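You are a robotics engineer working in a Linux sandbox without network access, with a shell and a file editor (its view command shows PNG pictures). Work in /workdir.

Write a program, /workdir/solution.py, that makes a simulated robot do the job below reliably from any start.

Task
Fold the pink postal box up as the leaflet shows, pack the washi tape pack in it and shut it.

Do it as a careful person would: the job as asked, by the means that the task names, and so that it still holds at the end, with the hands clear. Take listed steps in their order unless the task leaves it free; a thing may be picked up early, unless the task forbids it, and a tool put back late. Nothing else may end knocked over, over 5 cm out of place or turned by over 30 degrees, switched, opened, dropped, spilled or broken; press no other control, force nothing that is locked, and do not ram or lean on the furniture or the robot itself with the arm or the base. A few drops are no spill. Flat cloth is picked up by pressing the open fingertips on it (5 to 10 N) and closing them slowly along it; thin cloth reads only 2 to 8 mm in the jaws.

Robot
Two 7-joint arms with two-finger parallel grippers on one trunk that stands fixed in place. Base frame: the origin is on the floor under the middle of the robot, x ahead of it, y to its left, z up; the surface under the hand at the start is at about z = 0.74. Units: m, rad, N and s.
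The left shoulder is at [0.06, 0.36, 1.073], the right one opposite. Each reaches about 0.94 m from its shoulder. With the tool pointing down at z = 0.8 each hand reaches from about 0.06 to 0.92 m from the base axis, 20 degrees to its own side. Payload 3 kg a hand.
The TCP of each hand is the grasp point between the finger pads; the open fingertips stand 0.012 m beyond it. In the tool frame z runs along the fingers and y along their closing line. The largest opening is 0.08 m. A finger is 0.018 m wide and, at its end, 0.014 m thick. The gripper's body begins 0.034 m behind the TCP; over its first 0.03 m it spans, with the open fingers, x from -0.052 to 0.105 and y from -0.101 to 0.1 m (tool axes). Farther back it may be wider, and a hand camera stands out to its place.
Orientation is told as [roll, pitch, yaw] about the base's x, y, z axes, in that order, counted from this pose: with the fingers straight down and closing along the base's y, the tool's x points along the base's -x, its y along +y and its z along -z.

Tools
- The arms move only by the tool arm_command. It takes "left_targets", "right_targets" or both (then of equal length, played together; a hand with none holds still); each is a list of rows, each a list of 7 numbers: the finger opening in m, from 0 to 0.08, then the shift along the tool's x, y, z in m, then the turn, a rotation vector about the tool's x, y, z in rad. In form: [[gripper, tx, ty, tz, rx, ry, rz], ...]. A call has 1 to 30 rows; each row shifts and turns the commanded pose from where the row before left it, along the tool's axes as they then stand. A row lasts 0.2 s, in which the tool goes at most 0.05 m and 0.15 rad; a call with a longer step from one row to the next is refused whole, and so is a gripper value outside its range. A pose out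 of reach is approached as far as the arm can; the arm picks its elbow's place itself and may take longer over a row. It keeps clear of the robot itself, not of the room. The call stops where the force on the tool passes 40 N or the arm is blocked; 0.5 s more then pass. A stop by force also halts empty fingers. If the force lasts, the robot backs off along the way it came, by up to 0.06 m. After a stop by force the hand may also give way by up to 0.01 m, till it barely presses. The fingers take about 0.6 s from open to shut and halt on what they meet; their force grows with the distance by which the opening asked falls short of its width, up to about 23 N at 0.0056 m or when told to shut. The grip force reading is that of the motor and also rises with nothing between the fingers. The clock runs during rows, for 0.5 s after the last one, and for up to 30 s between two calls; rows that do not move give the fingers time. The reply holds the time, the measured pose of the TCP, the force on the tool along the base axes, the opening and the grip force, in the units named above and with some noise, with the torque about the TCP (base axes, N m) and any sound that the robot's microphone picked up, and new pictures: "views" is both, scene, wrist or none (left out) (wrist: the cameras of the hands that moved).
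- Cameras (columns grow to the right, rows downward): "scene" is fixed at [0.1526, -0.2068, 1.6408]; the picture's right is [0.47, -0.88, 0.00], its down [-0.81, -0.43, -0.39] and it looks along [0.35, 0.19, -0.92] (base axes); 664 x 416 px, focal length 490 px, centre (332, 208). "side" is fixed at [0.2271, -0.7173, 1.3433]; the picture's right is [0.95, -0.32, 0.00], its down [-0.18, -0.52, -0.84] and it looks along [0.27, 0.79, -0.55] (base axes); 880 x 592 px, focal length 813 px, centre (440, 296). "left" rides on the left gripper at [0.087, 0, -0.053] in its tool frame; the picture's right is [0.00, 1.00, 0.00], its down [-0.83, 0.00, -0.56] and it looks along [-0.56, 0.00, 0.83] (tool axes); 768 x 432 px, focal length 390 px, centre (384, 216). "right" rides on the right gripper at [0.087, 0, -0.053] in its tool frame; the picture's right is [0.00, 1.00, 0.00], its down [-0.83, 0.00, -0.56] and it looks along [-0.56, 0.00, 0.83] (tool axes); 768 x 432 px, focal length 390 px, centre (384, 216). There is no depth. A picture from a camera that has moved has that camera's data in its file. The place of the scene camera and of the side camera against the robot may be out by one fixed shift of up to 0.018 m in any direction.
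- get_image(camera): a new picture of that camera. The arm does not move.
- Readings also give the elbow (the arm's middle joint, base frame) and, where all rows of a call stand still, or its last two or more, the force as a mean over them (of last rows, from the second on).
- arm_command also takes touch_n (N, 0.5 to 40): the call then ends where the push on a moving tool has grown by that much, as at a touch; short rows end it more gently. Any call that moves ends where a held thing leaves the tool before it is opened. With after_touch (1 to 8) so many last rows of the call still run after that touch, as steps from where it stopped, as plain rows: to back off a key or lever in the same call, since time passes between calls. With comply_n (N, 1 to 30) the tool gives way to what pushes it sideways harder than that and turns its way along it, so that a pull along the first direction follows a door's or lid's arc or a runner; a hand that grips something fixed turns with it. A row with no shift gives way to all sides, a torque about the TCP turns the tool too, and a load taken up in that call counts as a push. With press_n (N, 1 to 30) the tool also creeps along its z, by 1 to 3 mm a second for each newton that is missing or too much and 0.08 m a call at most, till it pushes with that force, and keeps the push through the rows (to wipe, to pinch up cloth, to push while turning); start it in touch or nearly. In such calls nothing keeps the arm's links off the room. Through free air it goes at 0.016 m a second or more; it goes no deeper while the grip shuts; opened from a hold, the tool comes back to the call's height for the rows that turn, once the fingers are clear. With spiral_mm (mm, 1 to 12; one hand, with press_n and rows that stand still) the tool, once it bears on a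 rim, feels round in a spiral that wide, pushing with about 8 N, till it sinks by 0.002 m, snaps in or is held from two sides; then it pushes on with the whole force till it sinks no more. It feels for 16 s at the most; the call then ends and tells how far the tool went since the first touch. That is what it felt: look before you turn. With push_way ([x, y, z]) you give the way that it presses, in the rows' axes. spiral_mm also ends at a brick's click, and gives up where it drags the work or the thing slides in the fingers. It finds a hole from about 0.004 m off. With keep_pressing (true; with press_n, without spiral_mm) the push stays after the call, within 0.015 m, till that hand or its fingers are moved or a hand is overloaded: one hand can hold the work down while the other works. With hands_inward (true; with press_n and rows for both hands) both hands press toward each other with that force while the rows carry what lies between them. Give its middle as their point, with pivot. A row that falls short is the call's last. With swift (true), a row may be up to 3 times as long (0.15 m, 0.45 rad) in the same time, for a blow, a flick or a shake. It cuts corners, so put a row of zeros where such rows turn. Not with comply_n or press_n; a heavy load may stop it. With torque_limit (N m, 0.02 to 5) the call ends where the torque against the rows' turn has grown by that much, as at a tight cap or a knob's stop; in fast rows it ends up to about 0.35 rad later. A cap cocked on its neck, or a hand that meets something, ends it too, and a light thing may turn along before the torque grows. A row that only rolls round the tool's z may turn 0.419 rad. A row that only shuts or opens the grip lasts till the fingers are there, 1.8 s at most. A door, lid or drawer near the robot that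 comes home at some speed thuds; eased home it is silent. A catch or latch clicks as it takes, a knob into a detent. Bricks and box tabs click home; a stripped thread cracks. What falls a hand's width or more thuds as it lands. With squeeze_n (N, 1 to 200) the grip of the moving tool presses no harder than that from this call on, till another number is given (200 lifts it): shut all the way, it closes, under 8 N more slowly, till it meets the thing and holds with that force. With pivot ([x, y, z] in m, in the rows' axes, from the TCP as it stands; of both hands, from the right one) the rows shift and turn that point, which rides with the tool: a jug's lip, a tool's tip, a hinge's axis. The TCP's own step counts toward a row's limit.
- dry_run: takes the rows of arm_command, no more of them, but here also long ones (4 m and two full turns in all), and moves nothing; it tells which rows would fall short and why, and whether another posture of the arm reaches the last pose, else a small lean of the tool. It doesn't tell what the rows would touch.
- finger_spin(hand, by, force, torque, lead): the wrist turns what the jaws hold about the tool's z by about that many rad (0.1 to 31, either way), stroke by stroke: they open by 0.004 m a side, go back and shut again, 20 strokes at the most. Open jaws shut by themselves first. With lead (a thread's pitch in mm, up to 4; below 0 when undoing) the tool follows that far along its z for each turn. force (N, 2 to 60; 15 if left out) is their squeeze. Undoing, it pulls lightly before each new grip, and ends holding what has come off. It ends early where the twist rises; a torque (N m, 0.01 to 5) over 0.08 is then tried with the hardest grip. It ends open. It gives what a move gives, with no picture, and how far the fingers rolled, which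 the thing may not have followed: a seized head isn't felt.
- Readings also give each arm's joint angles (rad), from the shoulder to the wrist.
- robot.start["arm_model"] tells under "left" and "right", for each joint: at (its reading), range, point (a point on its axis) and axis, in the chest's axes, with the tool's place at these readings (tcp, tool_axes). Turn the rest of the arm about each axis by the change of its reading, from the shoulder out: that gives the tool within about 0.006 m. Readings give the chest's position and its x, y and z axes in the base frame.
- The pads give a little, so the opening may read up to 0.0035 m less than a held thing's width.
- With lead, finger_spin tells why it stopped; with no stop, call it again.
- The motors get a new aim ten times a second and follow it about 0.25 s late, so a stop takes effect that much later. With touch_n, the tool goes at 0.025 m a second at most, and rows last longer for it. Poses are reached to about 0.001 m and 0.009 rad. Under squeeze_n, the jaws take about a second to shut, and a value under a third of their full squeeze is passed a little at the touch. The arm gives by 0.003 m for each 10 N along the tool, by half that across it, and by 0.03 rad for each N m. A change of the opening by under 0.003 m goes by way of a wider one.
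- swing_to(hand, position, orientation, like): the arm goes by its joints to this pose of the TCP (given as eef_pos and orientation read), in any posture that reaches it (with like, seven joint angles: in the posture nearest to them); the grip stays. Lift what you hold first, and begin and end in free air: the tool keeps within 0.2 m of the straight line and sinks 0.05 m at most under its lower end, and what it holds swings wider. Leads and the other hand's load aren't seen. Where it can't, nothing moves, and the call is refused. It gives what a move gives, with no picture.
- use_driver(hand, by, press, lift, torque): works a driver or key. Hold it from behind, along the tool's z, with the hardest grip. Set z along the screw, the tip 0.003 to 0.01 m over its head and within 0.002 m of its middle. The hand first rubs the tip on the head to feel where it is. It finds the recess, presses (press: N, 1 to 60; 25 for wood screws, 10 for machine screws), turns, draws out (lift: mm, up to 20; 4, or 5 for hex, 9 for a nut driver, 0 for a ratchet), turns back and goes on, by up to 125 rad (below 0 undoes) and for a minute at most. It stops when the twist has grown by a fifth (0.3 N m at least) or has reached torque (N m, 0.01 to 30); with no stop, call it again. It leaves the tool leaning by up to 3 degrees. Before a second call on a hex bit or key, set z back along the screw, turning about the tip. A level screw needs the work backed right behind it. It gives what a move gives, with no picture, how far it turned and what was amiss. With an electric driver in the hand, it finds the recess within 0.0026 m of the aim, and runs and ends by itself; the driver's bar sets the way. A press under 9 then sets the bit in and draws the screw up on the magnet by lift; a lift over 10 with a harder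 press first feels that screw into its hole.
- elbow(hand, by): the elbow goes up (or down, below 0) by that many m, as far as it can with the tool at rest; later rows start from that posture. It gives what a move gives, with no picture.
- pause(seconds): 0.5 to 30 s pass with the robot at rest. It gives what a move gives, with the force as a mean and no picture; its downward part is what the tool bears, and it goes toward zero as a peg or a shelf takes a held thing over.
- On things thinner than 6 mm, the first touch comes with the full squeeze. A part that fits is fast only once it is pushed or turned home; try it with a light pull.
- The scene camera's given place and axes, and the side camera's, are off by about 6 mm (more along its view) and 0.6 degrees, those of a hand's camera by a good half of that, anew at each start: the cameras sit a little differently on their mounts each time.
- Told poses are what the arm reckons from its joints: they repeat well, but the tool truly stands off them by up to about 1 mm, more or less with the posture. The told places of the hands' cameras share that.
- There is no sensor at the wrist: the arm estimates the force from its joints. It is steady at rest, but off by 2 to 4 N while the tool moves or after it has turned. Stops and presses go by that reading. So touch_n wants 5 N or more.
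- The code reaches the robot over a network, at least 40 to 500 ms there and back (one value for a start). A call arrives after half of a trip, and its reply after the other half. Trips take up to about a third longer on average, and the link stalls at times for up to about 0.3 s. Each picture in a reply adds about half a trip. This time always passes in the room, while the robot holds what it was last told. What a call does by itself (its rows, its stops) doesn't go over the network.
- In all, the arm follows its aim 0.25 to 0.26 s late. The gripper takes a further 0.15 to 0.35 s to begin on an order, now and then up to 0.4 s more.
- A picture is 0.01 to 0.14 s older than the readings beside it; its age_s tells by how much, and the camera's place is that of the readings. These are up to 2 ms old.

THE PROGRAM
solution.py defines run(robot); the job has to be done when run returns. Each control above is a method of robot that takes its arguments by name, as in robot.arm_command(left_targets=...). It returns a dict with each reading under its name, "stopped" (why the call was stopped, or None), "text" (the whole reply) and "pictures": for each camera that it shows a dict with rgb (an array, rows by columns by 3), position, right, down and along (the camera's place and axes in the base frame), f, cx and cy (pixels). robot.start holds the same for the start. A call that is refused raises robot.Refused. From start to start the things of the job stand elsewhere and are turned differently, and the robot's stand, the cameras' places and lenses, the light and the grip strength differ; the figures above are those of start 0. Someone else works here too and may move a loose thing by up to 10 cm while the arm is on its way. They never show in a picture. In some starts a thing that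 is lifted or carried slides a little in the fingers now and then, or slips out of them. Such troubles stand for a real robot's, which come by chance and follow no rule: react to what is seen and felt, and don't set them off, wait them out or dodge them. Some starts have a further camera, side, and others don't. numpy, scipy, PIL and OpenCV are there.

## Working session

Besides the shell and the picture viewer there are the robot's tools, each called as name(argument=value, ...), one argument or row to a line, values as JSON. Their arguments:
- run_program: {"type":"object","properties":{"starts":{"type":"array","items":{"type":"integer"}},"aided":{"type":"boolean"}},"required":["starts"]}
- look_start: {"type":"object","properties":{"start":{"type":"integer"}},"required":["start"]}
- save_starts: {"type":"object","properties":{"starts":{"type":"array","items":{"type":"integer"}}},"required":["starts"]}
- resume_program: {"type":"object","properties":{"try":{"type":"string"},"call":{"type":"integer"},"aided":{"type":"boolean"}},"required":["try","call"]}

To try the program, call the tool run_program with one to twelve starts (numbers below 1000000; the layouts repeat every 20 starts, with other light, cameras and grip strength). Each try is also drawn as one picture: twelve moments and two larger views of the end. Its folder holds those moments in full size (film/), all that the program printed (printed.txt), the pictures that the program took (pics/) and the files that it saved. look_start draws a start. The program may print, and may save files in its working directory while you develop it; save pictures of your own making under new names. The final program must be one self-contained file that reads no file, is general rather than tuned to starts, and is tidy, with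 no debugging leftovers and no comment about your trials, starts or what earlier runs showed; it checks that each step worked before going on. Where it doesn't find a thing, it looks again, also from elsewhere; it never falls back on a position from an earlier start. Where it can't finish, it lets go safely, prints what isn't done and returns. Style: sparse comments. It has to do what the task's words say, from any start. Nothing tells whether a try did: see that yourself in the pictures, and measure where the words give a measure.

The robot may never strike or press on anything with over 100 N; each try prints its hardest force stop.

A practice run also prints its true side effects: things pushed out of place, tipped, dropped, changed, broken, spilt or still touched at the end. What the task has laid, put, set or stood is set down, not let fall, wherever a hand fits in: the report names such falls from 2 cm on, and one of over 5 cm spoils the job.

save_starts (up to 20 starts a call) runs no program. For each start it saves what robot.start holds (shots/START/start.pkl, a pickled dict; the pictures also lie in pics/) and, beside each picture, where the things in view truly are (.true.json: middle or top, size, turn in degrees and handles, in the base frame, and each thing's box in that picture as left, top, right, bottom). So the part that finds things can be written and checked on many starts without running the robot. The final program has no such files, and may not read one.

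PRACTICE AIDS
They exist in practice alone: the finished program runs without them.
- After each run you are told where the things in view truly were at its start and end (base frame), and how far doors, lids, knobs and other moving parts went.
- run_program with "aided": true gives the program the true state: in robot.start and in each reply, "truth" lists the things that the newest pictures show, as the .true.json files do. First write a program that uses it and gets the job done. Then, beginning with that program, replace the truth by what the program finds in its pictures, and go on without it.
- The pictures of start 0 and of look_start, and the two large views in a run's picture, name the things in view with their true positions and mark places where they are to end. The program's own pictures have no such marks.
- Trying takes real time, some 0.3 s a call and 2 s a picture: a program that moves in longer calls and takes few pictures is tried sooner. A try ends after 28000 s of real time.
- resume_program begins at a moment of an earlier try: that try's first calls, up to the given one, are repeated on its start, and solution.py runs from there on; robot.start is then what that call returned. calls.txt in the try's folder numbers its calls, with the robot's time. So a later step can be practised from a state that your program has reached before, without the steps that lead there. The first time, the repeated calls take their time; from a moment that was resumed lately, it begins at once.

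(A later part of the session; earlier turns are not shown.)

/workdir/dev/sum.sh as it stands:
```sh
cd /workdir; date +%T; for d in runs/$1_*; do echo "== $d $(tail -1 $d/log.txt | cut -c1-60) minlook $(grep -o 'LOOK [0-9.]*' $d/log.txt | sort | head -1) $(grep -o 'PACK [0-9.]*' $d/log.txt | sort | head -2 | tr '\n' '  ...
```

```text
truly, parts that move: pink postal box right lid wing turns from 90 (shut) to 0 (open) degrees: 0 at the start, -0.9 to 161.9 on the way, 94.4 at the end; pink postal box right back ear turns from 90 (shut) to 0 (open) degrees: 0 at the start, -35.5 to 149.7 on the way, 89.4 at the end; pink postal box right inner wall turns from 90 (shut) to 0 (open) degrees: 0 at the start, 0 to 109.2 on the way, 91.7 at the end; pink postal box right wall top turns from 90 (shut) to 0 (open) degrees: 0 at the start, 0 to 91.6 on the way, 88.5 at the end; pink postal box right outer wall turns from 90 (shut) to 0 (open) degrees: 0 at the start, 0 to 90.5 on the way, 89.5 at the end; pink postal box lid turns from 90 (shut) to 0 (open) degrees: -0 at the start, -111.3 to 92.6 on the way, 92.6 at the end; pink postal box tuck flap turns from 90 (shut) to 0 (open) degrees: -0 at the start, -0 to 132.7 on the way, 86.5 at the end; pink postal box back wall turns from 90 (shut) to 0 (open) degrees: -0 at the start, -0 to 154.2 on the way, 87.6 at the end

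start 66: the program ran to its end; ended at 626 s after 364 calls; force stops 0; side effects: none; picture: runs/086_start66/film.png
truly, at the start (base frame, m): pink postal box middle [0.345, -0.104, 0.741], turned -89.0 degrees; washi tape pack middle [0.536, 0.048, 0.751], turned -167.0 degrees; pink postal box inside top [0.349, -0.104, 0.742], turned -89.0 degrees; pink postal box left lid wing middle [0.498, 0.0, 0.741], turned to -0.0 degrees (shut 90.0, open 0.0); pink postal box right lid wing middle [0.503, -0.2, 0.741], turned to 0.0 degrees (shut 90.0, open 0.0); leaflet middle [0.735, -0.121, 0.873], turned -88.0 degrees; pink postal box left back ear middle [0.418, 0.01, 0.741], turned to 0.0 degrees (shut 90.0, open 0.0); letter peg middle [0.48, -0.55, 0.767], turned -90.0 degrees; pink postal box right back ear middle [0.424, -0.213, 0.741], turned to 0.0 degrees (shut 90.0, open 0.0); pink postal box left inner wall middle [0.341, 0.063, 0.741], turned to 0.0 degrees (shut 90.0, open 0.0); pink postal box left wall top middle [0.341, 0.038, 0.741], turned to 0.0 degrees (shut 90.0, open 0.0); pink postal box lid middle [0.499, -0.1, 0.741], turned to 0.0 degrees (shut 90.0, open 0.0); pink postal box tuck flap middle [0.572, -0.098, 0.741], turned to 0.0 degrees (shut 90.0, open 0.0); pink postal box left outer wall middle [0.342, 0.011, 0.741], turned to 0.0 degrees (shut 90.0, open 0.0); letter peg middle [0.425, -0.55, 0.767], turned -90.0 degrees; pink postal box right inner wall middle [0.349, -0.271, 0.741], turned to 0.0 degrees (shut 90.0, open 0.0)
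truly, at the end (base frame, m): pink postal box middle [0.355, -0.075, 0.741], turned -76.0 degrees; washi tape pack middle [0.357, -0.075, 0.752], turned 103.0 degrees; pink postal box inside top [0.359, -0.074, 0.742], turned -76.0 degrees; pink postal box left wall top middle [0.333, 0.011, 0.789], turned to 86.8 degrees (shut 90.0, open 0.0); pink postal box left back ear middle [0.364, 0.018, 0.765], turned to 89.4 degrees (shut 90.0, open 0.0); pink postal box right wall top middle [0.377, -0.161, 0.789], turned to 89.9 degrees (shut 90.0, open 0.0); pink postal box left outer wall middle [0.332, 0.013, 0.765], turned to 89.4 degrees (shut 90.0, open 0.0); pink postal box left lid wing middle [0.337, 0.003, 0.771], turned to 95.4 degrees (shut 90.0, open 0.0); pink postal box left inner wall middle [0.334, 0.008, 0.766], turned to 92.3 degrees (shut 90.0, open 0.0); pink postal box right back ear middle [0.407, -0.153, 0.765], turned to 89.4 degrees (shut 90.0, open 0.0); pink postal box right outer wall middle [0.377, -0.164, 0.765], turned to 89.4 degrees (shut 90.0, open 0.0); pink postal box right lid wing middle [0.376, -0.153, 0.771], turned to 95.5 degrees (shut 90.0, open 0.0); pink postal box right inner wall middle [0.376, -0.159, 0.765], turned to 90.0 degrees (shut 90.0, open 0.0); pink postal box left front ear middle [0.303, 0.003, 0.764], turned to 89.5 degrees (shut 90.0, open 0.0); pink postal box right front ear middle [0.347, -0.169, 0.764], turned to 89.5 degrees (shut 90.0, open 0.0); pink postal box lid middle [0.359, -0.074, 0.789], turned to 93.5 degrees (shut 90.0, open 0.0)
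truly, parts that move: pink postal box left lid wing turns from 90 (shut) to 0 (open) degrees: -0 at the start, -0.2 to 162.8 on the way, 95.4 at the end; pink postal box right lid wing turns from 90 (shut) to 0 (open) degrees: 0 at the start, -1.6 to 163.9 on the way, 95.5 at the end; pink postal box left back ear turns from 90 (shut) to 0 (open) degrees: 0 at the start, -38 to 151.5 on the way, 89.4 at the end; pink postal box right back ear turns from 90 (shut) to 0 (open) degrees: 0 at the start, -35.4 to 151.3 on the way, 89.4 at the end; pink postal box left inner wall turns from 90 (shut) to 0 (open) degrees: 0 at the start, 0 to 109.1 on the way, 92.3 at the end; pink postal box left wall top turns from 90 (shut) to 0 (open) degrees: 0 at the start, 0 to 88.7 on the way, 86.8 at the end; pink postal box lid turns from 90 (shut) to 0 (open) degrees: 0 at the start, -112.9 to 93.6 on the way, 93.5 at the end; pink postal box tuck flap turns from 90 (shut) to 0 (open) degrees: 0 at the start, 0 to 131.5 on the way, 85.5 at the end

start 69: the program ran to its end; ended at 656 s after 369 calls; force stops 1, the hardest at 40 N; side effects: none; picture: runs/086_start69/film.png
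truly, at the start (base frame, m): pink postal box middle [0.339, -0.023, 0.741], turned -88.0 degrees; washi tape pack middle [0.55, 0.141, 0.75], turned 139.0 degrees; pink postal box inside top [0.343, -0.023, 0.742], turned -88.0 degrees; leaflet middle [0.734, -0.065, 0.873], turned -90.0 degrees; pink postal box right lid wing middle [0.498, -0.118, 0.741], turned to 0.0 degrees (shut 90.0, open 0.0); letter peg middle [0.48, -0.45, 0.767], turned -90.0 degrees; pink postal box left lid wing middle [0.492, 0.082, 0.741], turned to 0.0 degrees (shut 90.0, open 0.0); pink postal box right back ear middle [0.419, -0.132, 0.741], turned to 0.0 degrees (shut 90.0, open 0.0); letter peg middle [0.425, -0.45, 0.767], turned -90.0 degrees; pink postal box tuck flap middle [0.566, -0.015, 0.741], turned to -0.0 degrees (shut 90.0, open 0.0); letter rack middle [0.425, -0.45, 0.75], turned -90.0 degrees; pink postal box left back ear middle [0.411, 0.091, 0.741], turned to 0.0 degrees (shut 90.0, open 0.0); pink postal box lid middle [0.493, -0.018, 0.741], turned to -0.0 degrees (shut 90.0, open 0.0); pink postal box right inner wall middle [0.344, -0.19, 0.741], turned to 0.0 degrees (shut 90.0, open 0.0); letter peg middle [0.37, -0.45, 0.767], turned -90.0 degrees; pink postal box right wall top middle [0.344, -0.164, 0.741], turned to 0.0 degrees (shut 90.0, open 0.0)
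truly, at the end (base frame, m): pink postal box middle [0.363, -0.038, 0.741], turned -76.0 degrees; washi tape pack middle [0.364, -0.038, 0.752], turned 103.0 degrees; pink postal box inside top [0.367, -0.037, 0.742], turned -76.0 degrees; pink postal box left wall top middle [0.342, 0.048, 0.789], turned to 87.6 degrees (shut 90.0, open 0.0); pink postal box right wall top middle [0.385, -0.124, 0.789], turned to 88.9 degrees (shut 90.0, open 0.0); pink postal box left back ear middle [0.372, 0.056, 0.764], turned to 89.5 degrees (shut 90.0, open 0.0); pink postal box left outer wall middle [0.341, 0.05, 0.765], turned to 89.4 degrees (shut 90.0, open 0.0); pink postal box left lid wing middle [0.343, 0.041, 0.772], turned to 93.6 degrees (shut 90.0, open 0.0); pink postal box right outer wall middle [0.386, -0.126, 0.765], turned to 89.5 degrees (shut 90.0, open 0.0); pink postal box left inner wall middle [0.342, 0.045, 0.766], turned to 91.6 degrees (shut 90.0, open 0.0); pink postal box right back ear middle [0.415, -0.116, 0.764], turned to 89.5 degrees (shut 90.0, open 0.0); pink postal box right lid wing middle [0.383, -0.116, 0.772], turned to 95.2 degrees (shut 90.0, open 0.0); pink postal box right inner wall middle [0.384, -0.122, 0.766], turned to 91.4 degrees (shut 90.0, open 0.0); pink postal box right front ear middle [0.355, -0.131, 0.764], turned to 89.5 degrees (shut 90.0, open 0.0); pink postal box left front ear middle [0.312, 0.041, 0.764], turned to 89.5 degrees (shut 90.0, open 0.0); pink postal box lid middle [0.365, -0.037, 0.789], turned to 91.1 degrees (shut 90.0, open 0.0)
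truly, parts that move: pink postal box right lid wing turns from 90 (shut) to 0 (open) degrees: 0 at the start, -0.4 to 163.2 on the way, 95.2 at the end; pink postal box left lid wing turns from 90 (shut) to 0 (open) degrees: 0 at the start, 0 to 161.2 on the way, 93.6 at the end; pink postal box right back ear turns from 90 (shut) to 0 (open) degrees: 0 at the start, -36 to 150.3 on the way, 89.5 at the end; pink postal box tuck flap turns from 90 (shut) to 0 (open) degrees: -0 at the start, -0 to 132.9 on the way, 88.2 at the end; pink postal box left back ear turns from 90 (shut) to 0 (open) degrees: 0 at the start, -38.1 to 149.7 on the way, 89.5 at the end; pink postal box lid turns from 90 (shut) to 0 (open) degrees: -0 at the start, -112.4 to 91.1 on the way, 91.1 at the end; pink postal box right inner wall turns from 90 (shut) to 0 (open) degrees: 0 at the start, 0 to 108.1 on the way, 91.4 at the end; pink postal box right wall top turns from 90 (shut) to 0 (open) degrees: 0 at the start, 0 to 94 on the way, 88.9 at the end

start 72: the program ran to its end; ended at 747 s after 380 calls; force stops 0; side effects: none; picture: runs/086_start72/film.png
truly, at the start (base frame, m): pink postal box middle [0.347, -0.117, 0.741], turned -74.0 degrees; washi tape pack middle [0.546, 0.092, 0.75], turned 167.0 degrees; pink postal box inside top [0.351, -0.116, 0.742], turned -74.0 degrees; pink postal box left lid wing middle [0.469, 0.022, 0.741], turned to 0.0 degrees (shut 90.0, open 0.0); pink postal box tuck flap middle [0.565, -0.055, 0.741], turned to -0.0 degrees (shut 90.0, open 0.0); pink postal box left back ear middle [0.389, 0.011, 0.741], turned to 0.0 degrees (shut 90.0, open 0.0); pink postal box lid middle [0.495, -0.075, 0.741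], turned to -0.0 degrees (shut 90.0, open 0.0); pink postal box back wall middle [0.421, -0.096, 0.741], turned to -0.0 degrees (shut 90.0, open 0.0); pink postal box left wall top middle [0.308, 0.019, 0.741], turned to 0.0 degrees (shut 90.0, open 0.0); pink postal box left outer wall middle [0.315, -0.006, 0.741], turned to 0.0 degrees (shut 90.0, open 0.0); pink postal box left inner wall middle [0.301, 0.044, 0.741], turned to 0.0 degrees (shut 90.0, open 0.0); pink postal box right inner wall middle [0.393, -0.278, 0.741], turned to 0.0 degrees (shut 90.0, open 0.0); letter peg middle [0.48, -0.5, 0.767], turned -90.0 degrees; leaflet middle [0.736, -0.117, 0.873], turned -88.0 degrees; pink postal box right back ear middle [0.45, -0.203, 0.741], turned to 0.0 degrees (shut 90.0, open 0.0); pink postal box right wall top middle [0.386, -0.253, 0.741], turned to 0.0 degrees (shut 90.0, open 0.0)
truly, at the end (base frame, m): pink postal box middle [0.355, -0.039, 0.741], turned -74.0 degrees; washi tape pack middle [0.363, -0.04, 0.752], turned 102.0 degrees; pink postal box inside top [0.359, -0.038, 0.742], turned -74.0 degrees; pink postal box left wall top middle [0.33, 0.047, 0.789], turned to 86.7 degrees (shut 90.0, open 0.0); pink postal box right wall top middle [0.38, -0.124, 0.789], turned to 90.2 degrees (shut 90.0, open 0.0); pink postal box left outer wall middle [0.33, 0.049, 0.765], turned to 89.4 degrees (shut 90.0, open 0.0); pink postal box left lid wing middle [0.332, 0.039, 0.771], turned to 93.2 degrees (shut 90.0, open 0.0); pink postal box right outer wall middle [0.38, -0.126, 0.765], turned to 89.5 degrees (shut 90.0, open 0.0); pink postal box left inner wall middle [0.331, 0.044, 0.766], turned to 92.5 degrees (shut 90.0, open 0.0);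 pink postal box right back ear middle [0.409, -0.115, 0.764], turned to 89.5 degrees (shut 90.0, open 0.0); pink postal box right inner wall middle [0.379, -0.122, 0.765], turned to 90.0 degrees (shut 90.0, open 0.0); pink postal box right lid wing middle [0.377, -0.117, 0.771], turned to 94.2 degrees (shut 90.0, open 0.0); pink postal box right front ear middle [0.35, -0.132, 0.764], turned to 89.5 degrees (shut 90.0, open 0.0); pink postal box back wall middle [0.407, -0.024, 0.765], turned to 89.4 degrees (shut 90.0, open 0.0); pink postal box lid middle [0.357, -0.038, 0.788], turned to 91.1 degrees (shut 90.0, open 0.0); pink postal box tuck flap middle [0.306, -0.053, 0.767], turned to 88.2 degrees (shut 90.0, open 0.0)
truly, parts that move: pink postal box left lid wing turns from 90 (shut) to 0 (open) degrees: 0 at the start, -0.2 to 160.1 on the way, 93.2 at the end; pink postal box tuck flap turns from 90 (shut) to 0 (open) degrees: -0 at the start, -0 to 130.9 on the way, 88.2 at the end; pink postal box left back ear turns from 90 (shut) to 0 (open) degrees: 0 at the start, -29.9 to 147.8 on the way, 89.5 at the end; pink postal box lid turns from 90 (shut) to 0 (open) degrees: -0 at the start, -110.7 to 91.1 on the way, 91.1 at the end; pink postal box back wall turns from 90 (shut) to 0 (open) degrees: -0 at the start, -0.1 to 153.1 on the way, 89.4 at the end; pink postal box left wall top turns from 90 (shut) to 0 (open) degrees: 0 at the start, -0.1 to 88.4 on the way, 86.7 at the end; pink postal box left outer wall turns from 90 (shut) to 0 (open) degrees: 0 at the start, -0.9 to 90.5 on the way, 89.4 at the end; pink postal box left inner wall turns from 90 (shut) to 0 (open) degrees: 0 at the start, -0.1 to 121.2 on the way, 92.5 at the end

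start 73: the program ran to its end; ended at 685 s after 370 calls; force stops 0; side effects: none; picture: runs/086_start73/film.png
truly, at the start (base frame, m): pink postal box middle [0.372, -0.085, 0.741], turned -106.0 degrees; washi tape pack middle [0.514, 0.109, 0.75], turned -24.0 degrees; pink postal box inside top [0.376, -0.086, 0.742], turned -106.0 degrees; pink postal box left inner wall middle [0.417, 0.076, 0.741], turned to 0.0 degrees (shut 90.0, open 0.0); pink postal box right lid wing middle [0.496, -0.223, 0.741], turned to 0.0 degrees (shut 90.0, open 0.0); pink postal box left wall top middle [0.41, 0.051, 0.741], turned to 0.0 degrees (shut 90.0, open 0.0); pink postal box right back ear middle [0.416, -0.213, 0.741], turned to 0.0 degrees (shut 90.0, open 0.0); letter peg middle [0.48, -0.5, 0.767], turned -90.0 degrees; pink postal box left back ear middle [0.475, 0.002, 0.741], turned to 0.0 degrees (shut 90.0, open 0.0); letter peg middle [0.425, -0.5, 0.767], turned -90.0 degrees; pink postal box left outer wall middle [0.403, 0.026, 0.741], turned to 0.0 degrees (shut 90.0, open 0.0); pink postal box right inner wall middle [0.328, -0.246, 0.741], turned to 0.0 degrees (shut 90.0, open 0.0); letter peg middle [0.37, -0.5, 0.767], turned -90.0 degrees; pink postal box right wall top middle [0.335, -0.221, 0.741], turned to 0.0 degrees (shut 90.0, open 0.0); pink postal box left lid wing middle [0.55, -0.03, 0.741], turned to 0.0 degrees (shut 90.0, open 0.0); letter rack middle [0.425, -0.5, 0.75], turned -90.0 degrees
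truly, at the end (base frame, m): pink postal box middle [0.355, -0.04, 0.741], turned -76.0 degrees; washi tape pack middle [0.355, -0.039, 0.752], turned -76.0 degrees; pink postal box inside top [0.359, -0.039, 0.742], turned -76.0 degrees; pink postal box left wall top middle [0.333, 0.046, 0.789], turned to 87.2 degrees (shut 90.0, open 0.0); pink postal box left back ear middle [0.363, 0.053, 0.764], turned to 89.4 degrees (shut 90.0, open 0.0); pink postal box right wall top middle [0.377, -0.126, 0.789], turned to 87.7 degrees (shut 90.0, open 0.0); pink postal box left outer wall middle [0.333, 0.048, 0.765], turned to 89.4 degrees (shut 90.0, open 0.0); pink postal box left lid wing middle [0.335, 0.038, 0.771], turned to 93.9 degrees (shut 90.0, open 0.0); pink postal box left inner wall middle [0.334, 0.043, 0.766], turned to 91.9 degrees (shut 90.0, open 0.0); pink postal box right outer wall middle [0.378, -0.128, 0.765], turned to 89.5 degrees (shut 90.0, open 0.0); pink postal box right back ear middle [0.407, -0.118, 0.764], turned to 89.5 degrees (shut 90.0, open 0.0); pink postal box right inner wall middle [0.377, -0.124, 0.766], turned to 92.6 degrees (shut 90.0, open 0.0); pink postal box right lid wing middle [0.376, -0.119, 0.771], turned to 94.5 degrees (shut 90.0, open 0.0); pink postal box right front ear middle [0.348, -0.134, 0.764], turned to 89.5 degrees (shut 90.0, open 0.0); pink postal box left front ear middle [0.304, 0.038, 0.764], turned to 89.5 degrees (shut 90.0, open 0.0); pink postal box back wall middle [0.408, -0.027, 0.765], turned to 88.6 degrees (shut 90.0, open 0.0)
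truly, parts that move: pink postal box left inner wall turns from 90 (shut) to 0 (open) degrees: 0 at the start, 0 to 106.3 on the way, 91.9 at the end; pink postal box right lid wing turns from 90 (shut) to 0 (open) degrees: 0 at the start, -1.8 to 162.1 on the way, 94.5 at the end; pink postal box left wall top turns from 90 (shut) to 0 (open) degrees: 0 at the start, 0 to 88.5 on the way, 87.2 at the end; pink postal box right back ear turns from 90 (shut) to 0 (open) degrees: 0 at the start, -35.6 to 150.4 on the way, 89.5 at the end; pink postal box left back ear turns from 90 (shut) to 0 (open) degrees: 0 at the start, -38 to 150.8 on the way, 89.4 at the end; pink postal box left outer wall turns from 90 (shut) to 0 (open) degrees: 0 at the start, -0.1 to 90.6 on the way, 89.4 at the end; pink postal box right inner wall turns from 90 (shut) to 0 (open) degrees: 0 at the start, 0 to 103.4 on the way, 92.6 at the end; pink postal box right wall top turns from 90 (shut) to 0 (open) degrees: 0 at the start, 0 to 95.1 on the way, 87.7 at the end

start 75: the program ran to its end; ended at 762 s after 382 calls; force stops 1, the hardest at 40 N; side effects: none; picture: runs/086_start75/film.png
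truly, at the start (base frame, m): pink postal box middle [0.335, -0.146, 0.741], turned -74.0 degrees; washi tape pack middle [0.473, 0.057, 0.75], turned -24.0 degrees; pink postal box inside top [0.339, -0.145, 0.742], turned -74.0 degrees; letter peg middle [0.48, -0.55, 0.767], turned -90.0 degrees; pink postal box left back ear middle [0.378, -0.018, 0.741], turned to 0.0 degrees (shut 90.0, open 0.0); pink postal box left lid wing middle [0.458, -0.007, 0.741], turned to 0.0 degrees (shut 90.0, open 0.0); letter peg middle [0.425, -0.55, 0.767], turned -90.0 degrees; pink postal box right lid wing middle [0.512, -0.2, 0.741], turned to 0.0 degrees (shut 90.0, open 0.0); pink postal box left inner wall middle [0.29, 0.015, 0.741], turned to 0.0 degrees (shut 90.0, open 0.0); pink postal box right back ear middle [0.438, -0.232, 0.741], turned to 0.0 degrees (shut 90.0, open 0.0); pink postal box left wall top middle [0.297, -0.01, 0.741], turned to 0.0 degrees (shut 90.0, open 0.0); pink postal box right inner wall middle [0.38, -0.307, 0.741], turned to 0.0 degrees (shut 90.0, open 0.0); leaflet middle [0.743, -0.164, 0.873], turned -90.0 degrees; pink postal box left outer wall middle [0.304, -0.035, 0.741], turned to 0.0 degrees (shut 90.0, open 0.0); letter rack middle [0.425, -0.55, 0.75], turned -90.0 degrees; pink postal box right wall top middle [0.373, -0.282, 0.741], turned to 0.0 degrees (shut 90.0, open 0.0)
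truly, at the end (base frame, m): pink postal box middle [0.356, -0.076, 0.741], turned -74.0 degrees; washi tape pack middle [0.358, -0.076, 0.752], turned -75.0 degrees; pink postal box left wall top middle [0.332, 0.009, 0.789], turned to 85.8 degrees (shut 90.0, open 0.0); pink postal box left back ear middle [0.362, 0.018, 0.764], turned to 89.4 degrees (shut 90.0, open 0.0); pink postal box right wall top middle [0.381, -0.161, 0.789], turned to 89.9 degrees (shut 90.0, open 0.0); pink postal box left lid wing middle [0.334, 0.002, 0.772], turned to 95.1 degrees (shut 90.0, open 0.0); pink postal box left outer wall middle [0.331, 0.012, 0.765], turned to 89.4 degrees (shut 90.0, open 0.0); pink postal box left inner wall middle [0.332, 0.007, 0.766], turned to 93.3 degrees (shut 90.0, open 0.0); pink postal box right outer wall middle [0.382, -0.163, 0.765], turned to 89.4 degrees (shut 90.0, open 0.0); pink postal box right back ear middle [0.411, -0.152, 0.764], turned to 89.4 degrees (shut 90.0, open 0.0); pink postal box right lid wing middle [0.38, -0.153, 0.772], turned to 95.0 degrees (shut 90.0, open 0.0); pink postal box right inner wall middle [0.38, -0.159, 0.765], turned to 90.1 degrees (shut 90.0, open 0.0); pink postal box right front ear middle [0.352, -0.169, 0.764], turned to 89.5 degrees (shut 90.0, open 0.0); pink postal box left front ear middle [0.302, 0.001, 0.764], turned to 89.5 degrees (shut 90.0, open 0.0); pink postal box lid middle [0.359, -0.075, 0.79], turned to 91.7 degrees (shut 90.0, open 0.0); pink postal box back wall middle [0.409, -0.061, 0.765], turned to 87.6 degrees (shut 90.0, open 0.0)
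truly, parts that move: pink postal box left back ear turns from 90 (shut) to 0 (open) degrees: 0 at the start, -36.2 to 151.2 on the way, 89.4 at the end; pink postal box left lid wing turns from 90 (shut) to 0 (open) degrees: 0 at the start, -0.1 to 162.7 on the way, 95.1 at the end; pink postal box right lid wing turns from 90 (shut) to 0 (open) degrees: 0 at the start, -1.2 to 162.3 on the way, 95 at the end; pink postal box left inner wall turns from 90 (shut) to 0 (open) degrees: 0 at the start, 0 to 116.6 on the way, 93.3 at the end; pink postal box right back ear turns from 90 (shut) to 0 (open) degrees: 0 at the start, -35.8 to 150.2 on the way, 89.4 at the end; pink postal box left wall top turns from 90 (shut) to 0 (open) degrees: 0 at the start, 0 to 89.1 on the way, 85.8 at the end; pink postal box right inner wall turns from 90 (shut) to 0 (open) degrees: 0 at the start, 0 to 106.1 on the way, 90.1 at the end; pink postal box left outer wall turns from 90 (shut) to 0 (open) degrees: 0 at the start, -0.6 to 90.5 on the way, 89.4 at the end

start 76: the program ran to its end; ended at 628 s after 365 calls; force stops 1, the hardest at 40 N; side effects: none; picture: runs/086_start76/film.png
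truly, at the start (base frame, m): pink postal box middle [0.359, -0.101, 0.741], turned -94.0 degrees; washi tape pack middle [0.578, 0.098, 0.75], turned 55.0 degrees; pink postal box inside top [0.363, -0.101, 0.742], turned -94.0 degrees; pink postal box right lid wing middle [0.507, -0.212, 0.741], turned to 0.0 degrees (shut 90.0, open 0.0); pink postal box left lid wing middle [0.522, -0.013, 0.741], turned to 0.0 degrees (shut 90.0, open 0.0); pink postal box left back ear middle [0.443, 0.005, 0.741], turned to 0.0 degrees (shut 90.0, open 0.0); pink postal box left inner wall middle [0.372, 0.066, 0.741], turned to 0.0 degrees (shut 90.0, open 0.0); leaflet middle [0.784, -0.115, 0.873], turned -90.0 degrees; pink postal box left wall top middle [0.37, 0.04, 0.741], turned to 0.0 degrees (shut 90.0, open 0.0); pink postal box tuck flap middle [0.586, -0.118, 0.741], turned to -0.0 degrees (shut 90.0, open 0.0); pink postal box right back ear middle [0.427, -0.218, 0.741], turned to 0.0 degrees (shut 90.0, open 0.0); pink postal box lid middle [0.513, -0.112, 0.741], turned to -0.0 degrees (shut 90.0, open 0.0); pink postal box left outer wall middle [0.368, 0.014, 0.741], turned to 0.0 degrees (shut 90.0, open 0.0); letter peg middle [0.53, -0.5, 0.767], turned -90.0 degrees; pink postal box back wall middle [0.437, -0.106, 0.741], turned to -0.0 degrees (shut 90.0, open 0.0); pink postal box right inner wall middle [0.347, -0.267, 0.741], turned to 0.0 degrees (shut 90.0, open 0.0)
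truly, at the end (base frame, m): pink postal box middle [0.402, -0.038, 0.741], turned -74.0 degrees; washi tape pack middle [0.401, -0.039, 0.752], turned 107.0 degrees; pink postal box inside top [0.406, -0.037, 0.742], turned -74.0 degrees; pink postal box left wall top middle [0.378, 0.047, 0.789], turned to 86.1 degrees (shut 90.0, open 0.0); pink postal box right wall top middle [0.427, -0.123, 0.789], turned to 89.3 degrees (shut 90.0, open 0.0); pink postal box left back ear middle [0.407, 0.055, 0.763], turned to 89.5 degrees (shut 90.0, open 0.0); pink postal box left outer wall middle [0.377, 0.049, 0.765], turned to 89.4 degrees (shut 90.0, open 0.0); pink postal box left lid wing middle [0.378, 0.04, 0.772], turned to 93.0 degrees (shut 90.0, open 0.0); pink postal box left inner wall middle [0.379, 0.045, 0.766], turned to 93.0 degrees (shut 90.0, open 0.0); pink postal box right outer wall middle [0.427, -0.126, 0.765], turned to 89.5 degrees (shut 90.0, open 0.0); pink postal box right lid wing middle [0.423, -0.117, 0.772], turned to 94.0 degrees (shut 90.0, open 0.0); pink postal box right inner wall middle [0.426, -0.121, 0.766], turned to 91.0 degrees (shut 90.0, open 0.0); pink postal box right back ear middle [0.455, -0.115, 0.763], turned to 89.5 degrees (shut 90.0, open 0.0); pink postal box right front ear middle [0.397, -0.132, 0.764], turned to 89.5 degrees (shut 90.0, open 0.0); pink postal box left front ear middle [0.348, 0.039, 0.764], turned to 89.5 degrees (shut 90.0, open 0.0); pink postal box lid middle [0.402, -0.038, 0.789], turned to 88.8 degrees (shut 90.0, open 0.0)
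truly, parts that move: pink postal box right lid wing turns from 90 (shut) to 0 (open) degrees: 0 at the start, -2.1 to 161.5 on the way, 94 at the end; pink postal box left lid wing turns from 90 (shut) to 0 (open) degrees: 0 at the start, -0.2 to 159.1 on the way, 93 at the end; pink postal box left back ear turns from 90 (shut) to 0 (open) degrees: 0 at the start, -29.2 to 148 on the way, 89.5 at the end; pink postal box left inner wall turns from 90 (shut) to 0 (open) degrees: 0 at the start, 0 to 116.2 on the way, 93 at the end; pink postal box left wall top turns from 90 (shut) to 0 (open) degrees: 0 at the start, 0 to 88.7 on the way, 86.1 at the end; pink postal box tuck flap turns from 90 (shut) to 0 (open) degrees: -0 at the start, -0 to 129.9 on the way, 90.7 at the end; pink postal box right back ear turns from 90 (shut) to 0 (open) degrees: 0 at the start, -29.2 to 150.3 on the way, 89.5 at the end; pink postal box lid turns from 90 (shut) to 0 (open) degrees: -0 at the start, -111.1 to 88.8 on the way, 88.8 at the end

start 79: the program ran to its end; ended at 648 s after 380 calls; force stops 0; side effects: none; picture: runs/086_start79/film.png
truly, at the start (base frame, m): pink postal box middle [0.393, -0.122, 0.741], turned -92.0 degrees; washi tape pack middle [0.566, 0.063, 0.75], turned 56.0 degrees; pink postal box inside top [0.397, -0.123, 0.742], turned -92.0 degrees; pink postal box right inner wall middle [0.387, -0.29, 0.741], turned to 0.0 degrees (shut 90.0, open 0.0); pink postal box right wall top middle [0.388, -0.264, 0.741], turned to 0.0 degrees (shut 90.0, open 0.0); pink postal box right back ear middle [0.465, -0.237, 0.741], turned to 0.0 degrees (shut 90.0, open 0.0); pink postal box right outer wall middle [0.389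, -0.237, 0.741], turned to 0.0 degrees (shut 90.0, open 0.0); pink postal box right front ear middle [0.313, -0.231, 0.741], turned to -0.0 degrees (shut 90.0, open 0.0); pink postal box right lid wing middle [0.546, -0.228, 0.741], turned to 0.0 degrees (shut 90.0, open 0.0); pink postal box back wall middle [0.471, -0.125, 0.741], turned to -0.0 degrees (shut 90.0, open 0.0); pink postal box lid middle [0.547, -0.128, 0.741], turned to -0.0 degrees (shut 90.0, open 0.0); pink postal box left inner wall middle [0.399, 0.045, 0.741], turned to 0.0 degrees (shut 90.0, open 0.0); pink postal box left back ear middle [0.473, -0.014, 0.741], turned to 0.0 degrees (shut 90.0, open 0.0); pink postal box front wall middle [0.316, -0.12, 0.741], turned to 0.0 degrees (shut 90.0, open 0.0); pink postal box left wall top middle [0.398, 0.019, 0.741], turned to 0.0 degrees (shut 90.0, open 0.0); pink postal box left outer wall middle [0.397, -0.008, 0.741], turned to 0.0 degrees (shut 90.0, open 0.0)
truly, at the end (base frame, m): pink postal box middle [0.396, -0.075, 0.741], turned -75.0 degrees; pink postal box inside top [0.4, -0.074, 0.742], turned -75.0 degrees; pink postal box left wall top middle [0.373, 0.011, 0.789], turned to 86.3 degrees (shut 90.0, open 0.0); pink postal box right wall top middle [0.42, -0.16, 0.789], turned to 89.4 degrees (shut 90.0, open 0.0); pink postal box left back ear middle [0.402, 0.019, 0.764], turned to 89.5 degrees (shut 90.0, open 0.0); pink postal box left outer wall middle [0.372, 0.013, 0.765], turned to 89.4 degrees (shut 90.0, open 0.0); pink postal box left lid wing middle [0.374, 0.004, 0.771], turned to 93.3 degrees (shut 90.0, open 0.0); pink postal box left inner wall middle [0.374, 0.008, 0.766], turned to 92.8 degrees (shut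 90.0, open 0.0); pink postal box right outer wall middle [0.42, -0.162, 0.765], turned to 89.5 degrees (shut 90.0, open 0.0); pink postal box right lid wing middle [0.417, -0.153, 0.771], turned to 95.2 degrees (shut 90.0, open 0.0); pink postal box lid middle [0.398, -0.074, 0.789], turned to 90.2 degrees (shut 90.0, open 0.0); pink postal box back wall middle [0.448, -0.061, 0.765], turned to 89.8 degrees (shut 90.0, open 0.0); pink postal box tuck flap middle [0.347, -0.088, 0.768], turned to 89.1 degrees (shut 90.0, open 0.0); pink postal box front wall middle [0.345, -0.089, 0.765], turned to 89.5 degrees (shut 90.0, open 0.0); letter peg middle [0.475, -0.55, 0.767], turned -90.0 degrees; letter peg middle [0.42, -0.55, 0.767], turned -90.0 degrees
truly, parts that move: pink postal box right inner wall turns from 90 (shut) to 0 (open) degrees: 0 at the start, 0 to 104.5 on the way, 90.9 at the end; pink postal box right wall top turns from 90 (shut) to 0 (open) degrees: 0 at the start, 0 to 91.6 on the way, 89.4 at the end; pink postal box right back ear turns from 90 (shut) to 0 (open) degrees: 0 at the start, -28.7 to 150.2 on the way, 89.5 at the end; pink postal box right outer wall turns from 90 (shut) to 0 (open) degrees: 0 at the start, 0 to 90.5 on the way, 89.5 at the end; pink postal box right front ear turns from 90 (shut) to 0 (open) degrees: -0 at the start, -14 to 155 on the way, 89.5 at the end; pink postal box right lid wing turns from 90 (shut) to 0 (open) degrees: 0 at the start, -1.2 to 162.9 on the way, 95.2 at the end; pink postal box back wall turns from 90 (shut) to 0 (open) degrees: -0 at the start, -0 to 152.8 on the way, 89.8 at the end; pink postal box lid turns from 90 (shut) to 0 (open) degrees: -0 at the start, -110.3 to 90.3 on the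 way, 90.2 at the end
```

```bash
sh /workdir/dev/sum.sh 086
```

```text
05:51:21
== runs/086_start60 DONE minlook LOOK 0.76 PACK 0.11 PACK 0.14  LOOK 0.93 moved[-0.1 -4.0 -1.1] lid=90 tuck=90 ERR[0.2 2.9 -0.1] lid=90(93)
== runs/086_start62 DONE minlook LOOK 0.87 PACK 0.14 PACK 0.14  LOOK 0.98 moved[0.2 -5.5 -0.1] lid=96 tuck=101 ERR[0.6 -0.6 0.3] lid=96(90) tuck=101(89)
  51:76 feel+5 r[156.0 68.5 0.2] e[-0.4 0.0 1.6] F[1 1 -1] g10.1 |[-3 0 1] -0/0 !!stopped in row 12 (right han
  80:122 fold_front+20 l[-39.6 -102.9 -0.8] e[0.4 -3.1 -6.6] F[3 -3 0] g29.9 |[-1 4 3] -1/2 back=2 front=3 !!s
SAID folding the front wall: stopped in row 10 (right hand): the force on the tool passed its limit at 40 N (t
SAID folding the front wall: not done yet
== runs/086_start64 DONE minlook LOOK 0.83 PACK 0.08 PACK 0.08  LOOK 0.90 moved[-2.3 -2.4 0.4] lid=90 tuck=99 ERR[-1.5 0.9 0.0] tuck=99(86)
== runs/086_start66 DONE minlook LOOK 0.80 PACK 0.11 PACK 0.12  LOOK 0.97 moved[-1.5 -1.9 -0.7] lid=95 tuck=80 ERR[1.3 2.7 0.1]
== runs/086_start69 DONE minlook LOOK 0.77 PACK 0.09 PACK 0.09  LOOK 0.94 moved[-2.0 4.4 -0.5] lid=90 tuck=86 ERR[-1.9 1.7 -0.3]
  51:83 feel+5 r[159.3 70.2 0.4] e[1.8 0.5 1.9] F[5 1 1] g2.5 |[-5 0 1] 0/0 !!stopped in row 11 (right hand): 
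== runs/086_start72 DONE minlook LOOK 0.80 PACK 0.12 PACK 0.12  LOOK 0.94 moved[-1.5 -3.3 1.3] lid=94 tuck=85 ERR[0.1 -0.2 0.2]
SAID packing the washi tape: the left hand has missed its grip
SAID packing the washi tape: not done yet
== runs/086_start73 DONE minlook LOOK 0.77 PACK 0.12 PACK 0.12  LOOK 0.97 moved[-2.1 -2.9 -0.8] lid=96 tuck=97 ERR[0.3 1.2 0.3] lid=96(92) tuck=97(88)
== runs/086_start75 DONE minlook LOOK 0.78 PACK 0.09 PACK 0.09  LOOK 0.98 moved[-1.3 -4.8 0.5] lid=96 tuck=91 ERR[-0.4 1.0 0.3] lid=96(92)
  26:47 lift_pack+11 l[-157 188 19] e[0.0 0.2 9.4] F[-1 -1 2] g75.0 |[0 0 1] 0/0 !!stopped in row 6 (left hand
SAID moving the pack aside: stopped in row 6 (left hand): the force on the tool passed its limit at 40 N (the 
SAID moving the pack aside: not done yet
== runs/086_start76 DONE minlook LOOK 0.87 PACK 0.29 PACK 0.29  LOOK 1.00 moved[-2.0 2.5 1.6] lid=88 tuck=90 ERR[0.5 -0.2 0.6]
  49:72 feel+5 l[-158.2 -70.0 0.3] e[-0.3 -0.2 2.1] F[0 1 -1] g0.3 |[1 1 1] 0/0 !!stopped in row 12 (left hand
== runs/086_start79 DONE minlook LOOK 0.90 PACK 0.08 PACK 0.13  LOOK 0.96 moved[-2.5 -4.2 0.4] lid=89 tuck=90 ERR[-1.9 0.8 0.2]
SAID packing the washi tape: the pack isn't held by its middle
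SAID packing the washi tape: not done yet
```

```bash
cd /workdir && ls && ls runs | tail -5 && sh dev/sum.sh 086 | head -120
```

```text
dev
pics
runs
shots
solution.py
src
start0
086_start72
086_start73
086_start75
086_start76
086_start79
05:51:41
== runs/086_start60 DONE minlook LOOK 0.76 PACK 0.11 PACK 0.14  LOOK 0.93 moved[-0.1 -4.0 -1.1] lid=90 tuck=90 ERR[0.2 2.9 -0.1] lid=90(93)
== runs/086_start62 DONE minlook LOOK 0.87 PACK 0.14 PACK 0.14  LOOK 0.98 moved[0.2 -5.5 -0.1] lid=96 tuck=101 ERR[0.6 -0.6 0.3] lid=96(90) tuck=101(89)
  51:76 feel+5 r[156.0 68.5 0.2] e[-0.4 0.0 1.6] F[1 1 -1] g10.1 |[-3 0 1] -0/0 !!stopped in row 12 (right han
  80:122 fold_front+20 l[-39.6 -102.9 -0.8] e[0.4 -3.1 -6.6] F[3 -3 0] g29.9 |[-1 4 3] -1/2 back=2 front=3 !!s
SAID folding the front wall: stopped in row 10 (right hand): the force on the tool passed its limit at 40 N (t
SAID folding the front wall: not done yet
== runs/086_start64 DONE minlook LOOK 0.83 PACK 0.08 PACK 0.08  LOOK 0.90 moved[-2.3 -2.4 0.4] lid=90 tuck=99 ERR[-1.5 0.9 0.0] tuck=99(86)
== runs/086_start66 DONE minlook LOOK 0.80 PACK 0.11 PACK 0.12  LOOK 0.97 moved[-1.5 -1.9 -0.7] lid=95 tuck=80 ERR[1.3 2.7 0.1]
== runs/086_start69 DONE minlook LOOK 0.77 PACK 0.09 PACK 0.09  LOOK 0.94 moved[-2.0 4.4 -0.5] lid=90 tuck=86 ERR[-1.9 1.7 -0.3]
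  51:83 feel+5 r[159.3 70.2 0.4] e[1.8 0.5 1.9] F[5 1 1] g2.5 |[-5 0 1] 0/0 !!stopped in row 11 (right hand): 
== runs/086_start72 DONE minlook LOOK 0.80 PACK 0.12 PACK 0.12  LOOK 0.94 moved[-1.5 -3.3 1.3] lid=94 tuck=85 ERR[0.1 -0.2 0.2]
SAID packing the washi tape: the left hand has missed its grip
SAID packing the washi tape: not done yet
== runs/086_start73 DONE minlook LOOK 0.77 PACK 0.12 PACK 0.12  LOOK 0.97 moved[-2.1 -2.9 -0.8] lid=96 tuck=97 ERR[0.3 1.2 0.3] lid=96(92) tuck=97(88)
== runs/086_start75 DONE minlook LOOK 0.78 PACK 0.09 PACK 0.09  LOOK 0.98 moved[-1.3 -4.8 0.5] lid=96 tuck=91 ERR[-0.4 1.0 0.3] lid=96(92)
  26:47 lift_pack+11 l[-157 188 19] e[0.0 0.2 9.4] F[-1 -1 2] g75.0 |[0 0 1] 0/0 !!stopped in row 6 (left hand
SAID moving the pack aside: stopped in row 6 (left hand): the force on the tool passed its limit at 40 N (the 
SAID moving the pack aside: not done yet
== runs/086_start76 DONE minlook LOOK 0.87 PACK 0.29 PACK 0.29  LOOK 1.00 moved[-2.0 2.5 1.6] lid=88 tuck=90 ERR[0.5 -0.2 0.6]
  49:72 feel+5 l[-158.2 -70.0 0.3] e[-0.3 -0.2 2.1] F[0 1 -1] g0.3 |[1 1 1] 0/0 !!stopped in row 12 (left hand
== runs/086_start79 DONE minlook LOOK 0.90 PACK 0.08 PACK 0.13  LOOK 0.96 moved[-2.5 -4.2 0.4] lid=89 tuck=90 ERR[-1.9 0.8 0.2]
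SAID packing the washi tape: the pack isn't held by its middle
SAID packing the washi tape: not done yet
```

```bash
cd /workdir && wc -l src/*.py && cat dev/build.py && cat src/a_geo.py
```

```text
  142 src/a_geo.py
  204 src/b_arms.py
  327 src/c_eyes.py
   30 src/c_stub.py
  547 src/d_job.py
 1250 total
"""python dev/build.py [final] [stub] [halt] [last=NAME] [from=RUNDIR:N:NAME]"""
import sys,os,re
os.chdir('/workdir'); A=dict((a.split('=',1)+[1])[:2] for a in sys.argv[1:])
s=''.join(open('src/'+f).read() for f in ('a_geo.py','b_arms.py','c_eyes.py',*['c_stub.py']*('stub' in A),'d_job.py'))
if 'final' in A: s=''.join(l for l in s.splitlines(True) if 'SCORES' not in l)
if 'final' not in A:
    first,state=[],None
    if 'from' in A:
        d,n,name=A['from'].split(':'); first=[name]; state=open(f'runs/{d}/state{n}.pkl','rb').read()
    s+=open('dev/wrap.py').read()+re.search(r'ARM=.*\n',open('dev/base3.py').read())[0]+f"FIRST={first!r}; STATE={state!r}; LAST={A.get('last')!r}; HALT={'halt' in A}\n"
    if 'extra' in A: s+=open('dev/'+A['extra']+'.py').read()
open('solution.py','w').write(s); compile(s,'solution.py','exec')
"""Folds the pink postal box, packs the washi tape pack in it and shuts it.

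Lengths are in mm and angles in degrees. The box's frame lies under the middle of its base,
with u along the front wall, v toward the lid and z up. A hand's pose is that of the point
between its fingertips.
"""
import re
from contextlib import suppress
from itertools import product

import cv2
import numpy as np
from numpy.linalg import inv, norm
from scipy.spatial.transform import Rotation

L, R = 'left', 'right'
OTHER = {L: R, R: L}
SIDE = {L: -1, R: 1}
X, Y, Z = np.eye(3)
TABLE = 740


class Trouble(Exception):
    """A step went wrong in a way that another attempt may mend."""


class OutOfReach(Trouble):
    """A hand stopped short of its pose."""


class Unfinished(Exception):
    """A step stays undone."""


# Geometry

def cos(a):
    return np.cos(np.radians(a))


def sin(a):
    return np.sin(np.radians(a))


def atan(y, x):
    return np.degrees(np.arctan2(y, x))


def wrap(a, period=360):
    return (a + period / 2) % period - period / 2


def frame(p=(0, 0, 0), axes=np.eye(3)):
    m = np.eye(4)
    m[:3, :3], m[:3, 3] = axes, p
    return m


def shift(x=0, y=0, z=0):
    return frame((x, y, z))


def up(z):
    return shift(z=z)


def spin(vector):
    return cv2.Rodrigues(np.array(vector, float))[0]


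def rotvec(m):
    return Rotation.from_matrix(m[:3, :3]).as_rotvec()


def turn(axis, angle, about=(0, 0, 0)):
    axes = spin(np.multiply(axis, np.radians(angle)))
    return frame(about - axes @ about, axes)


def put(m, points):
    return np.asarray(points, float) @ m[:3, :3].T + m[:3, 3]


def lying(x, y, yaw):
    return shift(x, y, TABLE) @ turn(Z, yaw)


def yaw_of(m):
    return atan(m[1, 0], m[0, 0])


def near(a, b, distance, angle=4):
    return norm((a - b)[:3, 3]) < distance and np.degrees(norm(rotvec(inv(a) @ b))) < angle


def tool(p, camera, lean=0, toward=0, at=(0, 0, 0)):
    """A hand pointing down with its point `at` on p; `camera` and `toward` are azimuths."""
    axes = turn((-sin(toward), cos(toward), 0), lean) @ turn(Z, camera) @ np.diag([1., -1, -1, 1])
    return frame(p) @ axes @ frame(np.negative(at))


TCP = up(-12.2)
DOWN = np.diag([-1., 1, -1])
FRONT_CREASE = (0, -53.5, 1)


def blank():
    """Each panel's parent, a point on its crease, the crease's axis and the panel's outline."""
    def mirrored(half):
        return half + [(-u, v) for u, v in half[::-1]]

    panels = {
        'base': (None, None, None, mirrored([(90.7, -53.5), (90.7, 53.5)])),
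        'front': ('base', FRONT_CREASE, -X, mirrored([(88.4, -101.4), (88.4, -53.5)])),
        'back': ('base', (0, 53.5, 1), X, mirrored([(88.4, 53.5), (88.4, 101.4)])),
        'lid': ('back', (0, 101.4, 1), X, mirrored([(82.5, 101.4), (82.5, 206)])),
        'tuck': ('lid', (0, 206, 1), X, mirrored([(78.3, 206), (78.3, 230), (72, 242), (58, 248)])),
    }
    for side, s in SIDE.items():
        for name, parent, outline in (
                ('front ear', 'front', [(88.4, -56), (88.4, -99.5), (113, -98), (138, -83), (138, -56)]),
                ('back ear', 'back', [(88.4, 56), (138, 56), (138, 83), (113, 98), (88.4, 99.5)]),
                ('wall', 'base', [(90.7, -53.5), (138.8, -53.5), (138.8, 53.5), (90.7, 53.5)]),
                ('rim', f'{side} wall', [(138.8, -52), (143.6, -52), (143.6, 52), (138.8, 52)]),
                ('lining', f'{side} rim', [(143.6, -51), (190, -48), (190, 48), (143.6, 51)]),
                ('wing', 'lid', [(82.5, 103), (96, 109), (110, 124), (122.5, 148), (122.5, 187.5), (82.5, 201)])):
            crease = (s * outline[0][0], 0, 1)
            panels[f'{side} {name}'] = (parent, crease, -s * Y, [(s * u, v) for u, v in outline][::s])
    return panels


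PANELS = blank()


def folded(**angles):
    """Where the creases' angles take each panel from its place in the flat blank."""
    frames = {}
    for name, (parent, at, axis, _) in PANELS.items():
        frames[name] = frames[parent] @ turn(axis, angles.get(name, 0), at) if parent else np.eye(4)
    return frames
```

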